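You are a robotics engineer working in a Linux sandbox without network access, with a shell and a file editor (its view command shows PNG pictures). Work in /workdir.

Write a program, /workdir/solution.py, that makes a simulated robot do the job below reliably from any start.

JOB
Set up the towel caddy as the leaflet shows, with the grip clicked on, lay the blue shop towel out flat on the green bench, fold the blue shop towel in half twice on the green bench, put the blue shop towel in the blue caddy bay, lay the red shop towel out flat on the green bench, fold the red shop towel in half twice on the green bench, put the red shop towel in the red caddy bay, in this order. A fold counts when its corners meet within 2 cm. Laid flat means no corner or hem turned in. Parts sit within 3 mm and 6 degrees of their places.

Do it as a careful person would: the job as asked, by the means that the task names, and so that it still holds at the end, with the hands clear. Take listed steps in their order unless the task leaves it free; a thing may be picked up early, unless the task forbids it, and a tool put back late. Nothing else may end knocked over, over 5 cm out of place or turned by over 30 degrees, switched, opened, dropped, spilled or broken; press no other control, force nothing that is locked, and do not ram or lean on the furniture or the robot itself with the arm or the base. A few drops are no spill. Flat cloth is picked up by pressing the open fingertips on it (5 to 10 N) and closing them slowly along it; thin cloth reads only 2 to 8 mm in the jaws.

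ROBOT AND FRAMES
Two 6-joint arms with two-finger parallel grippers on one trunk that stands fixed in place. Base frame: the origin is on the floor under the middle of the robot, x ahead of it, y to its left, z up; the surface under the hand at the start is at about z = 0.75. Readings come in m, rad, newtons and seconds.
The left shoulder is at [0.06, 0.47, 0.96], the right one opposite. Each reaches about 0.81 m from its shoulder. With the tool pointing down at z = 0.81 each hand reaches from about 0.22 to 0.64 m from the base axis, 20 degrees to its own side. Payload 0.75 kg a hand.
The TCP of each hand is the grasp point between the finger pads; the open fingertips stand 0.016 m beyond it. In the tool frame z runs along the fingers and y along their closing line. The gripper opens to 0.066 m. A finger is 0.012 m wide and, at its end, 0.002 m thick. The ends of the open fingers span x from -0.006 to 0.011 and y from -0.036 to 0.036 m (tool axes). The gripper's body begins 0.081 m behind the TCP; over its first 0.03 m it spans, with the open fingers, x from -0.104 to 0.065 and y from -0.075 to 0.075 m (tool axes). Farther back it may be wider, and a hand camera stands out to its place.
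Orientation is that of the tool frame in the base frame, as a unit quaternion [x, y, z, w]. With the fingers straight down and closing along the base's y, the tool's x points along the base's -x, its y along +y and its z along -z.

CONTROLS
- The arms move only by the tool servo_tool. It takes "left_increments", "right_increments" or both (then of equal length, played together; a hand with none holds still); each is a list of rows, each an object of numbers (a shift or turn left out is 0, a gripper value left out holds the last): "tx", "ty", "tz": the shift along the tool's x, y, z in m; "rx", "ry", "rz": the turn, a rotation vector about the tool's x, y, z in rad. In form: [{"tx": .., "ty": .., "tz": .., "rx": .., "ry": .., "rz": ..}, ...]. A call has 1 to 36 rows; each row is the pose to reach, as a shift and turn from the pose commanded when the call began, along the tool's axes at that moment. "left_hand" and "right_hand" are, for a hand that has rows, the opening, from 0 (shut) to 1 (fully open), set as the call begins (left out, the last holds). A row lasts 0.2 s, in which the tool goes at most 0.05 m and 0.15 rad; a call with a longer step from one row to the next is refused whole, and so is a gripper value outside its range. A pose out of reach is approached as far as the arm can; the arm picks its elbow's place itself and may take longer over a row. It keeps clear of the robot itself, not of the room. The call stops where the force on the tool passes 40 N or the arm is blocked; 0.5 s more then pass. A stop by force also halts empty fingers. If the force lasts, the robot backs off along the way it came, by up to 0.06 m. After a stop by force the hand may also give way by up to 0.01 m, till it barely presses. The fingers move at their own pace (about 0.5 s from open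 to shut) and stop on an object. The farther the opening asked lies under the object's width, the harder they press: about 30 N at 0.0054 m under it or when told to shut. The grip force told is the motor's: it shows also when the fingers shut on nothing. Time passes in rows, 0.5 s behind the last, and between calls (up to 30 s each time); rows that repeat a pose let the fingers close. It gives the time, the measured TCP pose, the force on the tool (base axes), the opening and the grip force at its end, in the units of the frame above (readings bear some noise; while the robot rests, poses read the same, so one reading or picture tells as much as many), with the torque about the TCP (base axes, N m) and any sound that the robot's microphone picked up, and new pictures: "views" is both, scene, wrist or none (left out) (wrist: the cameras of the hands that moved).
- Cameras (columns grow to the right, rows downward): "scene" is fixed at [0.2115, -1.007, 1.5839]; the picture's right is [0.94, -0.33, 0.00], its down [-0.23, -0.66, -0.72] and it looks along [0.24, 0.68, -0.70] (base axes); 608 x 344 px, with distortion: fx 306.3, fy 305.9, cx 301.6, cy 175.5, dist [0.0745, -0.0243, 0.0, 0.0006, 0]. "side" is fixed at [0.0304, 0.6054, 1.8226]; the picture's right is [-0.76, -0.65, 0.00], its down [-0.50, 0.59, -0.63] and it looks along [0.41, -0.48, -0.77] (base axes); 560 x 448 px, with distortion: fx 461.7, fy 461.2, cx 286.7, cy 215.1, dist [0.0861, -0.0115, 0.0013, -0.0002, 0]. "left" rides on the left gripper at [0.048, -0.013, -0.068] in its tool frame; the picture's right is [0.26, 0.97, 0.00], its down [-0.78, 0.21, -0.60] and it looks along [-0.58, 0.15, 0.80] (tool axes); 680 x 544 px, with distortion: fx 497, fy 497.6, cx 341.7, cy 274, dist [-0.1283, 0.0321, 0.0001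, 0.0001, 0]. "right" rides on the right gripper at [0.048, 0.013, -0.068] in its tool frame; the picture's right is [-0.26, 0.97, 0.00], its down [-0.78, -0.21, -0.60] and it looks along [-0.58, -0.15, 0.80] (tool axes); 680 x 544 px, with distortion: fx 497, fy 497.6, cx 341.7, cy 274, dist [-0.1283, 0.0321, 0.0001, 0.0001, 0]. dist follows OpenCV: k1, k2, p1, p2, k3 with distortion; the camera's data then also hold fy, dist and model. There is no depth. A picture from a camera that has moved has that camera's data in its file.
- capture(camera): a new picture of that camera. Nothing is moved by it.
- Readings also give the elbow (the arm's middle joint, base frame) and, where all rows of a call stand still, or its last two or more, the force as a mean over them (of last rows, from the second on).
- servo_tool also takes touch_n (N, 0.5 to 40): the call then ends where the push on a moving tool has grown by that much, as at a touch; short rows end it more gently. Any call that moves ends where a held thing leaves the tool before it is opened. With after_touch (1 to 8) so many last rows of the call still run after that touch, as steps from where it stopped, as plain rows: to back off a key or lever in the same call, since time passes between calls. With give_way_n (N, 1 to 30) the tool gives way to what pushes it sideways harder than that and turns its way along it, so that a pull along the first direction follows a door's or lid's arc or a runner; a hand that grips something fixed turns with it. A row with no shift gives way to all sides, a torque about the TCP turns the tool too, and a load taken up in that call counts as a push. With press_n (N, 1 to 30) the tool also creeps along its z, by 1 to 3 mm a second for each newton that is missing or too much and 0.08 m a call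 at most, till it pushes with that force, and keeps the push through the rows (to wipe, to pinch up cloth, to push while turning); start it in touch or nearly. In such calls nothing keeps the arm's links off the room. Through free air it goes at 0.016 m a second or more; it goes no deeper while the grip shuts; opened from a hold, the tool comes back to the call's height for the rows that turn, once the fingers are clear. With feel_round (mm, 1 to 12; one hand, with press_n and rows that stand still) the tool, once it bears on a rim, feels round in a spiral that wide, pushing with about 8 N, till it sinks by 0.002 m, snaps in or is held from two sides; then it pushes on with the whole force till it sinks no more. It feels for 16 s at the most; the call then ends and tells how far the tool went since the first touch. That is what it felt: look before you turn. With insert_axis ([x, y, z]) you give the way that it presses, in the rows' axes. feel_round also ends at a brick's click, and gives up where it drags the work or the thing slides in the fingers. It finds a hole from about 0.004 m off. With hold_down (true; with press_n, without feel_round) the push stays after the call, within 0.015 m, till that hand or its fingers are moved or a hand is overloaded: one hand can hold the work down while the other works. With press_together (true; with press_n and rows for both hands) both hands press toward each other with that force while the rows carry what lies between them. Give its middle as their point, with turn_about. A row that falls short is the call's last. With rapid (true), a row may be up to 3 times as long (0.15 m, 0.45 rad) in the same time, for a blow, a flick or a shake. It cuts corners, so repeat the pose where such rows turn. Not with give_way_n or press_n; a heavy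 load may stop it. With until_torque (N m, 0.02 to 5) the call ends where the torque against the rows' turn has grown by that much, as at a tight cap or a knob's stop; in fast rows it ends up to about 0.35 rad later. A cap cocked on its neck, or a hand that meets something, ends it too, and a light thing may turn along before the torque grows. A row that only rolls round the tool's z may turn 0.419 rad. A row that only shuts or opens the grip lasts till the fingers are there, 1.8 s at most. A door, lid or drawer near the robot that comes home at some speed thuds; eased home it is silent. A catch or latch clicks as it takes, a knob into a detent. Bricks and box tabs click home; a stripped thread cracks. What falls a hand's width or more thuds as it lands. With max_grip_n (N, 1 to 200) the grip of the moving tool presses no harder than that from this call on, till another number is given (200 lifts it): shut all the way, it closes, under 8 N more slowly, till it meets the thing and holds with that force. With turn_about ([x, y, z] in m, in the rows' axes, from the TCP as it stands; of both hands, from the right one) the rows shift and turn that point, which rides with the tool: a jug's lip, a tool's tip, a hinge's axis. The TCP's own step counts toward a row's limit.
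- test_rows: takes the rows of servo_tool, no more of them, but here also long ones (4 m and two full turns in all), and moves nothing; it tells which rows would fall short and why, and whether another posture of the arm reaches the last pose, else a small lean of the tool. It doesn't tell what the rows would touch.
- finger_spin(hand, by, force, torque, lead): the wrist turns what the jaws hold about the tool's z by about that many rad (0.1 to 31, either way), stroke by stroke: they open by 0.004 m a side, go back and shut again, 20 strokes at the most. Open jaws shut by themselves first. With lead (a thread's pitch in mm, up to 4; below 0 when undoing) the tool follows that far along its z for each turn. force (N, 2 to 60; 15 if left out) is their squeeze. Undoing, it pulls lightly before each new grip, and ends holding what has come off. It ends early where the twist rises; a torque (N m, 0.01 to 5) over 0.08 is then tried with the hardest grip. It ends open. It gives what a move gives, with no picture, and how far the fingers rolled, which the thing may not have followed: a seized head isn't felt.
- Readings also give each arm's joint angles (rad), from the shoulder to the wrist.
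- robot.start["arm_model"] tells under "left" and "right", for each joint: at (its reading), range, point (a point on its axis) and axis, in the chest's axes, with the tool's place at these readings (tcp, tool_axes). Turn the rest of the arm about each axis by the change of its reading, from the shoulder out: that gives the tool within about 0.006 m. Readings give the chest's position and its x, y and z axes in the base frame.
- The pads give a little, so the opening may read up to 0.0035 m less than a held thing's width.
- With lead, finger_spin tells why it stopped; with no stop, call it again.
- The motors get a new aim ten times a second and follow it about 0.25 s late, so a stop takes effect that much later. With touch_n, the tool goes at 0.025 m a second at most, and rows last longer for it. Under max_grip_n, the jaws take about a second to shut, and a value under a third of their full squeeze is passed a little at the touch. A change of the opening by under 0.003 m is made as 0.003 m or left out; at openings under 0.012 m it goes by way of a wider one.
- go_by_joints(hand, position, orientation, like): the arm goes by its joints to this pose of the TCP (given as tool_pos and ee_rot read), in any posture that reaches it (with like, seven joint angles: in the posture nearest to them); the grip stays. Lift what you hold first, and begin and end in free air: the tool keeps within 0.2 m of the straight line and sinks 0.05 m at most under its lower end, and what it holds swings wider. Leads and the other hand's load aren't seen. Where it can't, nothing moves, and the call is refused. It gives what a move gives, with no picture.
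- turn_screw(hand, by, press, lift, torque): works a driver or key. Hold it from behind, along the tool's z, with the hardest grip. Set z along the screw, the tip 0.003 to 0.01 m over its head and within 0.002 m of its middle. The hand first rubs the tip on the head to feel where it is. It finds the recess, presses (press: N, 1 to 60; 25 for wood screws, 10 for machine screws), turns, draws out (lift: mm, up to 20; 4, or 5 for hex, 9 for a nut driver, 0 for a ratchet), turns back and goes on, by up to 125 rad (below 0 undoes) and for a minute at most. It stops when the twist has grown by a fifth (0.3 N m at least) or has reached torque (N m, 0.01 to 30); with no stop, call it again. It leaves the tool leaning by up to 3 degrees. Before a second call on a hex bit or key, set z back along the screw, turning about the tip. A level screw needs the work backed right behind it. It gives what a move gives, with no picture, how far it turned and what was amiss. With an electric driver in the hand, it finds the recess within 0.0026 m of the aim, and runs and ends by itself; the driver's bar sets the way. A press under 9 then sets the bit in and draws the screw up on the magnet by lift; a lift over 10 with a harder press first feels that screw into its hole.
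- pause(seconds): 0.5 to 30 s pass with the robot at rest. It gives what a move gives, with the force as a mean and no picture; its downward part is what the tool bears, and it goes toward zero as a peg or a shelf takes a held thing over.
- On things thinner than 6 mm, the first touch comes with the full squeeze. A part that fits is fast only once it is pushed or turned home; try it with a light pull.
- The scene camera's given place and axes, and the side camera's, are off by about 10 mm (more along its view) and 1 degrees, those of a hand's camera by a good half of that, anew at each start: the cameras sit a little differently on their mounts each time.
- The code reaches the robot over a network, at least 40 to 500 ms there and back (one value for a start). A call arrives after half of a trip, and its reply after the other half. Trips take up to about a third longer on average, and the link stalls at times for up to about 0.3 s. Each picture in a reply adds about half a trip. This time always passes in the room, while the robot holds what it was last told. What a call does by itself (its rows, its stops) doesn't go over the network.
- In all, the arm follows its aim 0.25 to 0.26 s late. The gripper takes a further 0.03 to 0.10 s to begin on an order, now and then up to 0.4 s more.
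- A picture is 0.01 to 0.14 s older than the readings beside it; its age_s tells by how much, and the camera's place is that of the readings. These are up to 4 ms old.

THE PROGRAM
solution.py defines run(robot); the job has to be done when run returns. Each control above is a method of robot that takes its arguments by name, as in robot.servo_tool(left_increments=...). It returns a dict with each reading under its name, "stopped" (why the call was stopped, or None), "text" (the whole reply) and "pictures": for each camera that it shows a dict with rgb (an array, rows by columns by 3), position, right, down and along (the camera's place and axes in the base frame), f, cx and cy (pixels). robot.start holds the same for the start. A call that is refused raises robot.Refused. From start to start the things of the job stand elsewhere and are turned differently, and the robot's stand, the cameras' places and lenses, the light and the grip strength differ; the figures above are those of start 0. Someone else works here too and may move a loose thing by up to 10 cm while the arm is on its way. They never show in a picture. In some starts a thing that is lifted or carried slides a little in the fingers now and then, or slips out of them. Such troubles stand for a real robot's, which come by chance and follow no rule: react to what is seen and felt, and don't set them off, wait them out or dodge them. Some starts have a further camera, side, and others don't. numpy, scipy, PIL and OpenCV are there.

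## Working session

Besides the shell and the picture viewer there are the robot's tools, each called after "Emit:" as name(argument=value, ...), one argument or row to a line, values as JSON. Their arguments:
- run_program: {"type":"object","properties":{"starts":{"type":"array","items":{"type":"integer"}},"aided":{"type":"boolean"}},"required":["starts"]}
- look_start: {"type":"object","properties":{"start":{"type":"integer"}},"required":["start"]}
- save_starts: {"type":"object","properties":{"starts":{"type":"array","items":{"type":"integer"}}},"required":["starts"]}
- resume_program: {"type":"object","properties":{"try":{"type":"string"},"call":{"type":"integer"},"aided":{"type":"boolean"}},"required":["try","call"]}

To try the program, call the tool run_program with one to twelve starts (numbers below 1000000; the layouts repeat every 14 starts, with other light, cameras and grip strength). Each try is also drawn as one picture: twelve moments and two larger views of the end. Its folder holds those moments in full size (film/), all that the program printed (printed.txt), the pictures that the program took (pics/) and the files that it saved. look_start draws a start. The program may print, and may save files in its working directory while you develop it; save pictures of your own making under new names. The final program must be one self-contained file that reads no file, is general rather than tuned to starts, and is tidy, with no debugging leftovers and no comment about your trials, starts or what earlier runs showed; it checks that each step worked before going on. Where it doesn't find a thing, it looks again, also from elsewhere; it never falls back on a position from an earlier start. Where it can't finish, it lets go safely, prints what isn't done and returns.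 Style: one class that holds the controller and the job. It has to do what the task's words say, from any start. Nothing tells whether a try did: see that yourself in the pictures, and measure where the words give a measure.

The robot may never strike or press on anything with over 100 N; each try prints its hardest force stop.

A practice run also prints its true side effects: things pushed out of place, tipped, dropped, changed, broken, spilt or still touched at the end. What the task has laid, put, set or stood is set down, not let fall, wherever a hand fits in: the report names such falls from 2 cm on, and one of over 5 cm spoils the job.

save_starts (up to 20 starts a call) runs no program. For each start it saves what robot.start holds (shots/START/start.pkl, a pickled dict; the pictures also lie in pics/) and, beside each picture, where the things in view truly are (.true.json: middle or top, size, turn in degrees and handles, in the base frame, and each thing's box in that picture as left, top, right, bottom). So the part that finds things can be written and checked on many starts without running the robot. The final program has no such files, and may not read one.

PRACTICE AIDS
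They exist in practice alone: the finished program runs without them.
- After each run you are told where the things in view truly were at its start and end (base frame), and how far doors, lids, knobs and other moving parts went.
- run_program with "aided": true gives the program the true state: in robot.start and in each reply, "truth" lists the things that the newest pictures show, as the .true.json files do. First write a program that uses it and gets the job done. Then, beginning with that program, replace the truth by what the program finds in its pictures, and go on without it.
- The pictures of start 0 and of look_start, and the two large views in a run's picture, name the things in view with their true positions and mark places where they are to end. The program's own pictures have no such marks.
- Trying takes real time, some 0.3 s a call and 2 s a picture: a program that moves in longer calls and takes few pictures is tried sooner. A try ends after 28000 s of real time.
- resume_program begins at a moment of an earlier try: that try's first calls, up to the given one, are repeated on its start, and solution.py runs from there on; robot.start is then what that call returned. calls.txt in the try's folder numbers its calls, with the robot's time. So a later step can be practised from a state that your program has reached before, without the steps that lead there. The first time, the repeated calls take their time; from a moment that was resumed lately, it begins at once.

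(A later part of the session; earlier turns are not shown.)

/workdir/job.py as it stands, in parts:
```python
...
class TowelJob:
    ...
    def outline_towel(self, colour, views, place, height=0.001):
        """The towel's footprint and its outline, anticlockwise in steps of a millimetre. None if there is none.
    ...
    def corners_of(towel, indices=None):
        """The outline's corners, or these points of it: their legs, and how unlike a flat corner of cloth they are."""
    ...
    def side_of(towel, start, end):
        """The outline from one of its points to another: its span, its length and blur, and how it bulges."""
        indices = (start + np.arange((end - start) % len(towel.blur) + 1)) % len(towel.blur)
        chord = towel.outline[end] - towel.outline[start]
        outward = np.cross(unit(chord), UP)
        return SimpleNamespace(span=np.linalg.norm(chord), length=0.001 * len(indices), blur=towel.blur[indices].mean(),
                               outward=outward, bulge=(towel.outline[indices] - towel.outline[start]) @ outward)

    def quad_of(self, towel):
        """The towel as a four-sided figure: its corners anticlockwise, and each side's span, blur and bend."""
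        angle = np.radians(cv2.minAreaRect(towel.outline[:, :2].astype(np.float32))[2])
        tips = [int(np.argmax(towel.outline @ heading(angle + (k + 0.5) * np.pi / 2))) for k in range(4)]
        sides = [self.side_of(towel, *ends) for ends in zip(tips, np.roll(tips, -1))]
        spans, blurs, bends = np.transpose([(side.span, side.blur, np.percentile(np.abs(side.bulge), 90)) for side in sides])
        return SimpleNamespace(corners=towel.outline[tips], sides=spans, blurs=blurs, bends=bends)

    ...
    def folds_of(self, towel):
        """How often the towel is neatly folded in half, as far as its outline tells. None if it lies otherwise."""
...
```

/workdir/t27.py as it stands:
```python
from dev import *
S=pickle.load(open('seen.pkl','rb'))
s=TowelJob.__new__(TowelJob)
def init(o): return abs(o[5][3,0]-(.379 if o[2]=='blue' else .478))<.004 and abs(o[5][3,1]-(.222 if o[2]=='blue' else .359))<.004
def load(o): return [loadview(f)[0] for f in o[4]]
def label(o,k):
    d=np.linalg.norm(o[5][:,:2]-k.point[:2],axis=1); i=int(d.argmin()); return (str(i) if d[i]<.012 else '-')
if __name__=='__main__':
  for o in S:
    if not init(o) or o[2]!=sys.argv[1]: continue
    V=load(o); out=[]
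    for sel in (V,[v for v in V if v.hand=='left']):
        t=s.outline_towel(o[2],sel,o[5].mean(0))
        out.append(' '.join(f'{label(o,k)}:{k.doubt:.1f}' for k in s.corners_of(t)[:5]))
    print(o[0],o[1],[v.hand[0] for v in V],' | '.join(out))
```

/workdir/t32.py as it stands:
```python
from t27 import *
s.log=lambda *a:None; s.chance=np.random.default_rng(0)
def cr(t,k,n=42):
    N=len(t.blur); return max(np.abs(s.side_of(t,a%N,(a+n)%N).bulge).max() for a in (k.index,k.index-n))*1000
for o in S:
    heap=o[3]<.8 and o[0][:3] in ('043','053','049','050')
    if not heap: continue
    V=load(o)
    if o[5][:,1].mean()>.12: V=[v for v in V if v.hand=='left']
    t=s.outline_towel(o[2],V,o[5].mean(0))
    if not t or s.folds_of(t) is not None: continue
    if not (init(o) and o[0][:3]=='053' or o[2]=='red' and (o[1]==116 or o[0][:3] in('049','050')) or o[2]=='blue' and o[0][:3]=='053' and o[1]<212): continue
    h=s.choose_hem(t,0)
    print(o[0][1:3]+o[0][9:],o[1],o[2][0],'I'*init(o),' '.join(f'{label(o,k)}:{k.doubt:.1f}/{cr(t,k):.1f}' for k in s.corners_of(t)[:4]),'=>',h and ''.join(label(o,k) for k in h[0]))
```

```bash
cd /workdir && sed -i "s/'I'\*init(o)/'I' if init(o) else '.'/" t32.py && python3 t32.py | sort -k3,4 -s
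```

```text
5328 184 b . 2:0.1/2.9 3:0.6/2.0 0:1.6/8.6 -:2.8/1.7 => 32
5329 181 b . 2:0.3/1.6 -:1.3/4.7 3:1.4/3.9 -:2.5/10.2 => 32
5329 200 b . 2:0.6/1.7 -:0.8/3.3 -:1.2/2.6 -:2.7/5.4 => -2
5330 191 b . -:0.3/4.8 3:0.4/1.5 1:1.6/5.0 0:1.8/7.4 => 3-
5331 182 b . 2:0.3/4.6 3:0.4/1.9 1:1.6/5.0 -:2.7/1.8 => 32
5332 194 b . 2:0.2/2.6 3:1.3/2.4 0:1.9/4.0 1:2.3/6.7 => 32
5333 189 b . 3:0.7/4.3 2:0.9/2.3 -:1.6/8.2 1:1.9/9.5 => 32
5333 209 b . 2:0.1/2.3 0:1.3/2.4 1:1.4/2.4 3:1.6/4.8 => 12
5334 181 b . 2:0.3/3.7 3:1.1/4.1 0:1.5/5.9 1:2.0/4.1 => 32
5334 203 b . 0:0.2/3.4 1:0.7/2.0 -:1.0/2.2 2:2.6/9.4 => 01
5335 194 b . 2:0.2/2.5 3:0.9/2.4 1:1.8/4.2 -:2.9/1.2 => 32
5336 190 b . 3:0.9/4.2 2:1.3/2.5 -:1.7/8.4 1:2.4/6.6 => 32
5336 210 b . 2:0.4/6.4 1:2.0/1.8 0:2.1/3.4 -:3.2/1.4 => 12
5337 182 b . 2:0.3/4.0 0:0.9/5.5 3:1.0/3.6 1:2.5/3.4 => 32
5337 204 b . 1:0.7/1.7 0:0.7/1.2 -:2.2/7.9 -:2.7/7.2 => 01
5338 182 b . 2:0.3/5.1 3:1.3/4.2 1:2.6/5.0 0:2.8/4.9 => 32
5340 191 b . 3:0.6/2.7 2:1.1/2.7 1:2.1/9.4 -:2.9/5.4 => 32
5340 211 b . -:0.3/1.5 1:1.6/1.9 0:1.7/2.7 3:1.9/4.0 => 1-
5328 164 b I 2:0.6/2.4 3:0.6/2.2 -:2.8/2.1 -:3.6/4.5 => 32
5329 163 b I 2:0.5/2.0 3:1.0/2.1 -:2.2/3.5 -:3.4/3.8 => 32
5330 171 b I 2:0.2/2.0 3:0.8/2.3 -:2.8/4.7 -:3.6/3.5 => 32
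5331 164 b I 3:0.5/2.1 2:0.6/2.2 -:2.9/2.2 -:3.6/3.9 => 32
5332 176 b I 2:1.3/2.8 3:1.4/2.6 -:2.8/1.9 -:3.6/4.0 => 32
5333 163 b I 2:1.1/1.9 3:1.2/2.3 -:2.9/2.0 -:3.5/3.8 => 32
5334 163 b I 2:0.5/3.0 3:0.6/1.9 -:3.1/2.1 -:3.6/4.8 => 32
5335 176 b I 2:0.7/2.3 3:0.9/2.5 -:2.6/1.6 -:3.2/3.9 => 32
5336 164 b I 3:1.6/2.9 2:1.8/2.2 -:3.0/2.2 -:3.9/4.0 => 32
5337 164 b I 3:0.5/1.9 2:0.9/2.0 -:3.0/2.5 -:3.7/4.8 => 32
5338 164 b I 3:0.9/2.7 2:1.0/2.0 -:2.9/2.3 -:3.5/3.2 => 32
5340 165 b I 3:1.2/2.7 2:1.4/2.1 -:3.5/2.6 -:4.2/7.0 => 32
4317 116 r . 3:0.3/2.7 -:0.9/3.0 2:1.9/1.9 0:3.0/9.2 => -2
4319 116 r . 3:0.2/5.2 -:1.6/3.9 2:2.1/4.9 -:2.4/2.7 => 3-
4320 116 r . 3:0.3/2.5 -:0.9/3.2 0:1.0/4.1 -:1.5/7.9 => 3-
4321 116 r . 3:0.7/2.7 0:1.6/9.8 -:1.9/1.9 -:1.9/3.2 => 3-
4324 116 r . -:0.3/2.3 3:0.7/13.7 -:1.2/7.5 -:2.8/3.9 => --
4325 116 r . -:0.5/4.3 -:1.2/12.0 2:1.5/2.0 3:2.0/4.5 => --
4917 124 r . 3:0.2/2.6 -:1.1/3.6 2:2.0/2.3 0:2.7/9.1 => 3-
4917 142 r . 2:1.1/13.2 -:2.4/7.5 -:3.2/13.0 -:3.4/6.7 => -2
4917 165 r . 0:0.2/1.3 1:0.3/2.4 2:1.2/2.6 -:1.5/8.1 => 01
5017 173 r . 0:0.1/1.2 1:0.3/3.1 2:0.9/3.2 -:1.5/7.8 => 01
5336 482 r I 3:0.9/5.3 -:1.2/2.2 -:1.3/2.2 -:1.4/9.5 => --
5340 392 r I 3:0.3/3.6 0:1.1/8.6 2:1.4/2.9 -:1.7/2.2 => 32
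```

```bash
cd /workdir && cat > t33.py <<'E'
# caches pair features for all heap states
from t27 import *
s.log=lambda *a:None
out=[]
for o in S:
    if o[3]>.93: continue
    V=load(o)
    if o[5][:,1].mean()>.12: V=[v for v in V if v.hand=='left']
    if len(V)<2: continue
    t=s.outline_towel(o[2],V,o[5].mean(0))
    if not t or s.folds_of(t) is not None: continue
    C=o[5][:,:2]
    if min(np.linalg.norm(C[i]-C[j]) for i in range(4) for j in range(i))<.03 and o[3]<.55 and not init(o) and t.area>.012 and s.quad_of(t).bends.max()<.012: continue
    def lab(k):
        d=np.linalg.norm(C-k.point[:2],axis=1); i=int(d.argmin()); return i if d[i]<.016 else -1
    P=[]
    for a,b in itertools.permutations(s.corners_of(t)[:6],2):
        sd=s.side_of(t,a.index,b.index)
        if .11<sd.span<SIDE+.015 and sd.length<1.15*SIDE and max(a.doubt,b.doubt)<3.5:
            i,j=lab(a),lab(b)
            P.append(dict(i=i,j=j,ok=i>=0 and j>=0 and (i-j)%2==1,da=a.doubt,db=b.doubt,span=sd.span,len=sd.length,blur=sd.blur,bmin=sd.bulge.min(),bmax=sd.bulge.max(),ox=sd.outward[0]))
    out.append((o[0],o[1],o[2],o[3],init(o),P))
pickle.dump(out,open('pairs.pkl','wb')); print(len(out))
E
python3 t33.py; cat > t34.py <<'E'
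import pickle,numpy as np,itertools
D=pickle.load(open('pairs.pkl','rb')); SIDE=.276
def score(p,w):
    way=1 if p['ox']>-.3 else -1
    return p['da']+p['db']+w[0]*p['blur']+w[1]*(SIDE-p['span'])-p['bmin']*w[2]+w[3]*(1-way*p['ox'])+w[4]*max(p['bmax'],0)+w[5]*abs(p['len']-.27)
def ev(w,show=False):
    n=t=0; bad=[]
    for r,c,col,a,ini,P in D:
        P=[p for p in P if p['len']<1.1*SIDE and max(p['da'],p['db'])<3]
        if not any(p['ok'] for p in P): continue
        b=min(P,key=lambda p:score(p,w)); t+=1; n+=b['ok']
        if not b['ok']: bad.append(f"{r[1:3]}{r[9:]}:{c}{col[0]}{'I' if ini else ''}={b['j']}{b['i']}")
    if show: print(w,n,t,*bad)
    return n
ev((1/3,6,83,.8,0,0),True)
R=sorted(((ev(w),w) for w in itertools.product((0,.15,.33),(0,3,6,10),(0,20,40,83),(0,.4,.8),(0,10,30),(0,4,8))),reverse=True)
print(R[:12]); ev(R[0][1],True); ev((1/3,6,30,.8,0,0),True)
E
python3 t34.py
```

```text
204
(0.3333333333333333, 6, 83, 0.8, 0, 0) 137 180 4116:180b=2-1 4117:197b=2-1 4119:179b=2-1 4121:161rI=-12 4121:179r=-12 4122:176rI=-12 4122:194r=-12 4122:212r=-12 4123:180r=-12 4123:228r=0-1 4126:180r=-12 4127:290r=-12 4317:66b=20 4317:98r=-1-1 4317:116r=-12 4317:134r=-12 4317:153r=3-1 4319:98r=-10 4319:116r=3-1 4319:134r=3-1 4320:116r=3-1 4321:116r=3-1 4323:132r=-13 4323:151r=3-1 4324:82rI=-12 4324:98r=3-1 4325:82rI=-12 4325:116r=-1-1 4326:98r=-1-1 4326:132r=-13 4326:151r=3-1 4917:124r=3-1 5329:275b=3-1 5329:295b=-13 5330:390r=-12 5331:409r=-12 5332:411r=3-1 5334:420r=-12 5334:438r=-1-1 5334:486r=-12 5335:504r=-12 5336:482rI=-12 5336:548r=2-1
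[(161, (0.33, 0, 20, 0.4, 30, 4)), (160, (0.33, 3, 20, 0, 30, 0)), (160, (0.15, 3, 40, 0.8, 10, 0)), (160, (0.15, 3, 40, 0, 30, 0)), (160, (0.15, 0, 40, 0.8, 10, 0)), (160, (0, 0, 20, 0, 10, 0)), (159, (0.33, 6, 40, 0.8, 30, 0)), (159, (0.33, 6, 20, 0.4, 30, 0)), (159, (0.33, 3, 40, 0.8, 30, 0)), (159, (0.33, 3, 20, 0.8, 10, 0)), (159, (0.33, 0, 40, 0, 30, 0)), (159, (0.33, 0, 20, 0.4, 10, 0))]
(0.33, 0, 20, 0.4, 30, 4) 161 180 4116:180b=-13 4117:197b=-13 4119:179b=2-1 4123:228r=0-1 4317:66b=2-1 4319:98r=3-1 4324:98r=3-1 4326:98r=0-1 4326:132r=-13 5329:295b=-13 5330:426r=0-1 5331:427r=0-1 5334:420r=-12 5334:438r=-12 5334:486r=-12 5334:504r=-12 5335:430r=0-1 5335:504r=-12 5336:548r=2-1
(0.3333333333333333, 6, 30, 0.8, 0, 0) 152 180 4116:180b=2-1 4117:197b=2-1 4119:179b=2-1 4121:179r=-12 4122:194r=-12 4123:180r=-12 4123:228r=0-1 4127:290r=-12 4317:66b=-13 4319:116r=3-1 4319:134r=3-1 4321:116r=3-1 4323:132r=-13 4324:98r=3-1 4325:82rI=-12 4325:116r=-13 4326:132r=-13 5329:275b=3-1 5329:295b=-13 5330:426r=0-1 5331:409r=-12 5331:427r=0-1 5332:411r=3-1 5334:420r=-12 5334:438r=-1-1 5334:486r=-12 5335:504r=-12 5336:548r=2-1
```

```bash
cd /workdir && cat > t35.py <<'E'
import pickle,numpy as np
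from scipy.optimize import minimize
D=pickle.load(open('pairs.pkl','rb')); SIDE=.276
F=dict(d=lambda p:p['da']+p['db'],mn=lambda p:min(p['da'],p['db']),blur=lambda p:p['blur'],span=lambda p:(SIDE-p['span'])*10,bmin=lambda p:-p['bmin']*100,bmax=lambda p:max(p['bmax'],0)*100,
       way=lambda p:1-(1 if p['ox']>-.3 else -1)*p['ox'],len=lambda p:abs(p['len']-.27)*10,over=lambda p:max(p['len']-.28,0)*100)
def fit(names):
    G=[]
    for r,c,col,a,ini,P in D:
        P=[p for p in P if p['len']<1.1*SIDE and max(p['da'],p['db'])<3]
        if any(p['ok'] for p in P) and not (ini and col=='red'): G.append((np.array([[F[n](p) for n in names] for p in P]),np.array([p['ok'] for p in P]),f"{r[1:3]}{r[9:]}:{c}{col[0]}",P))
    def L(w):
        t=0
        for X,y,*_ in G:
            e=np.exp(-(X@w)+(X@w).min()); t-=np.log(e[y].sum()/e.sum()+.01)
        return t+.1*w@w
    w=minimize(L,np.ones(len(names))*.3).x
    bad=[n+f"={P[k]['j']}{P[k]['i']}" for X,y,n,P in G for k in [np.argmin(X@w)] if not y[k]]
    print(dict(zip(names,(w/w[0]).round(2).tolist())),round(w[0],2),round(L(w),1),len(G)-len(bad),len(G),*bad)
fit(list(F)); fit(['d','blur','span','bmin','bmax','way']); fit(['d','span','bmin','bmax'])
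E
python3 t35.py
```

```text
{'d': 1.0, 'mn': -0.26, 'blur': 0.18, 'span': 0.52, 'bmin': 0.3, 'bmax': 0.05, 'way': 0.25, 'len': -0.71, 'over': 0.26} 2.93 46.3 152 174 4116:180b=2-1 4117:197b=2-1 4119:179b=2-1 4123:228r=0-1 4126:180r=-12 4126:199r=-12 4319:98r=3-1 4321:98r=3-1 4323:132r=-13 4324:98r=3-1 4326:98r=-1-1 4326:132r=-13 5329:295b=-13 5330:426r=0-1 5331:427r=0-1 5334:420r=-12 5334:438r=-12 5334:486r=-12 5334:504r=-12 5335:430r=0-1 5335:504r=-12 5336:548r=2-1
{'d': 1.0, 'blur': 0.2, 'span': -0.16, 'bmin': 0.38, 'bmax': 0.12, 'way': 0.2} 2.82 47.7 152 174 4116:180b=2-1 4117:197b=2-1 4119:179b=2-1 4123:228r=0-1 4126:199r=-12 4317:66b=-13 4319:98r=3-1 4321:98r=3-1 4323:132r=-13 4324:98r=3-1 4326:98r=-1-1 4326:132r=-13 5329:295b=-13 5330:426r=0-1 5331:427r=0-1 5334:420r=-12 5334:438r=-12 5334:486r=-12 5334:504r=-12 5335:430r=0-1 5335:504r=-12 5336:548r=2-1
{'d': 1.0, 'span': -0.31, 'bmin': 0.47, 'bmax': 0.14} 3.22 50.4 153 174 4117:197b=2-1 4119:179b=2-1 4123:228r=0-1 4126:180r=-12 4126:199r=-12 4319:98r=3-1 4323:132r=-13 4324:98r=3-1 4326:98r=-10 4326:132r=-13 5329:295b=-13 5330:426r=0-1 5331:427r=0-1 5334:420r=-12 5334:438r=-12 5334:504r=-12 5335:430r=0-1 5335:448r=-10 5335:504r=-12 5336:548r=2-1 5338:253b=0-1
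```

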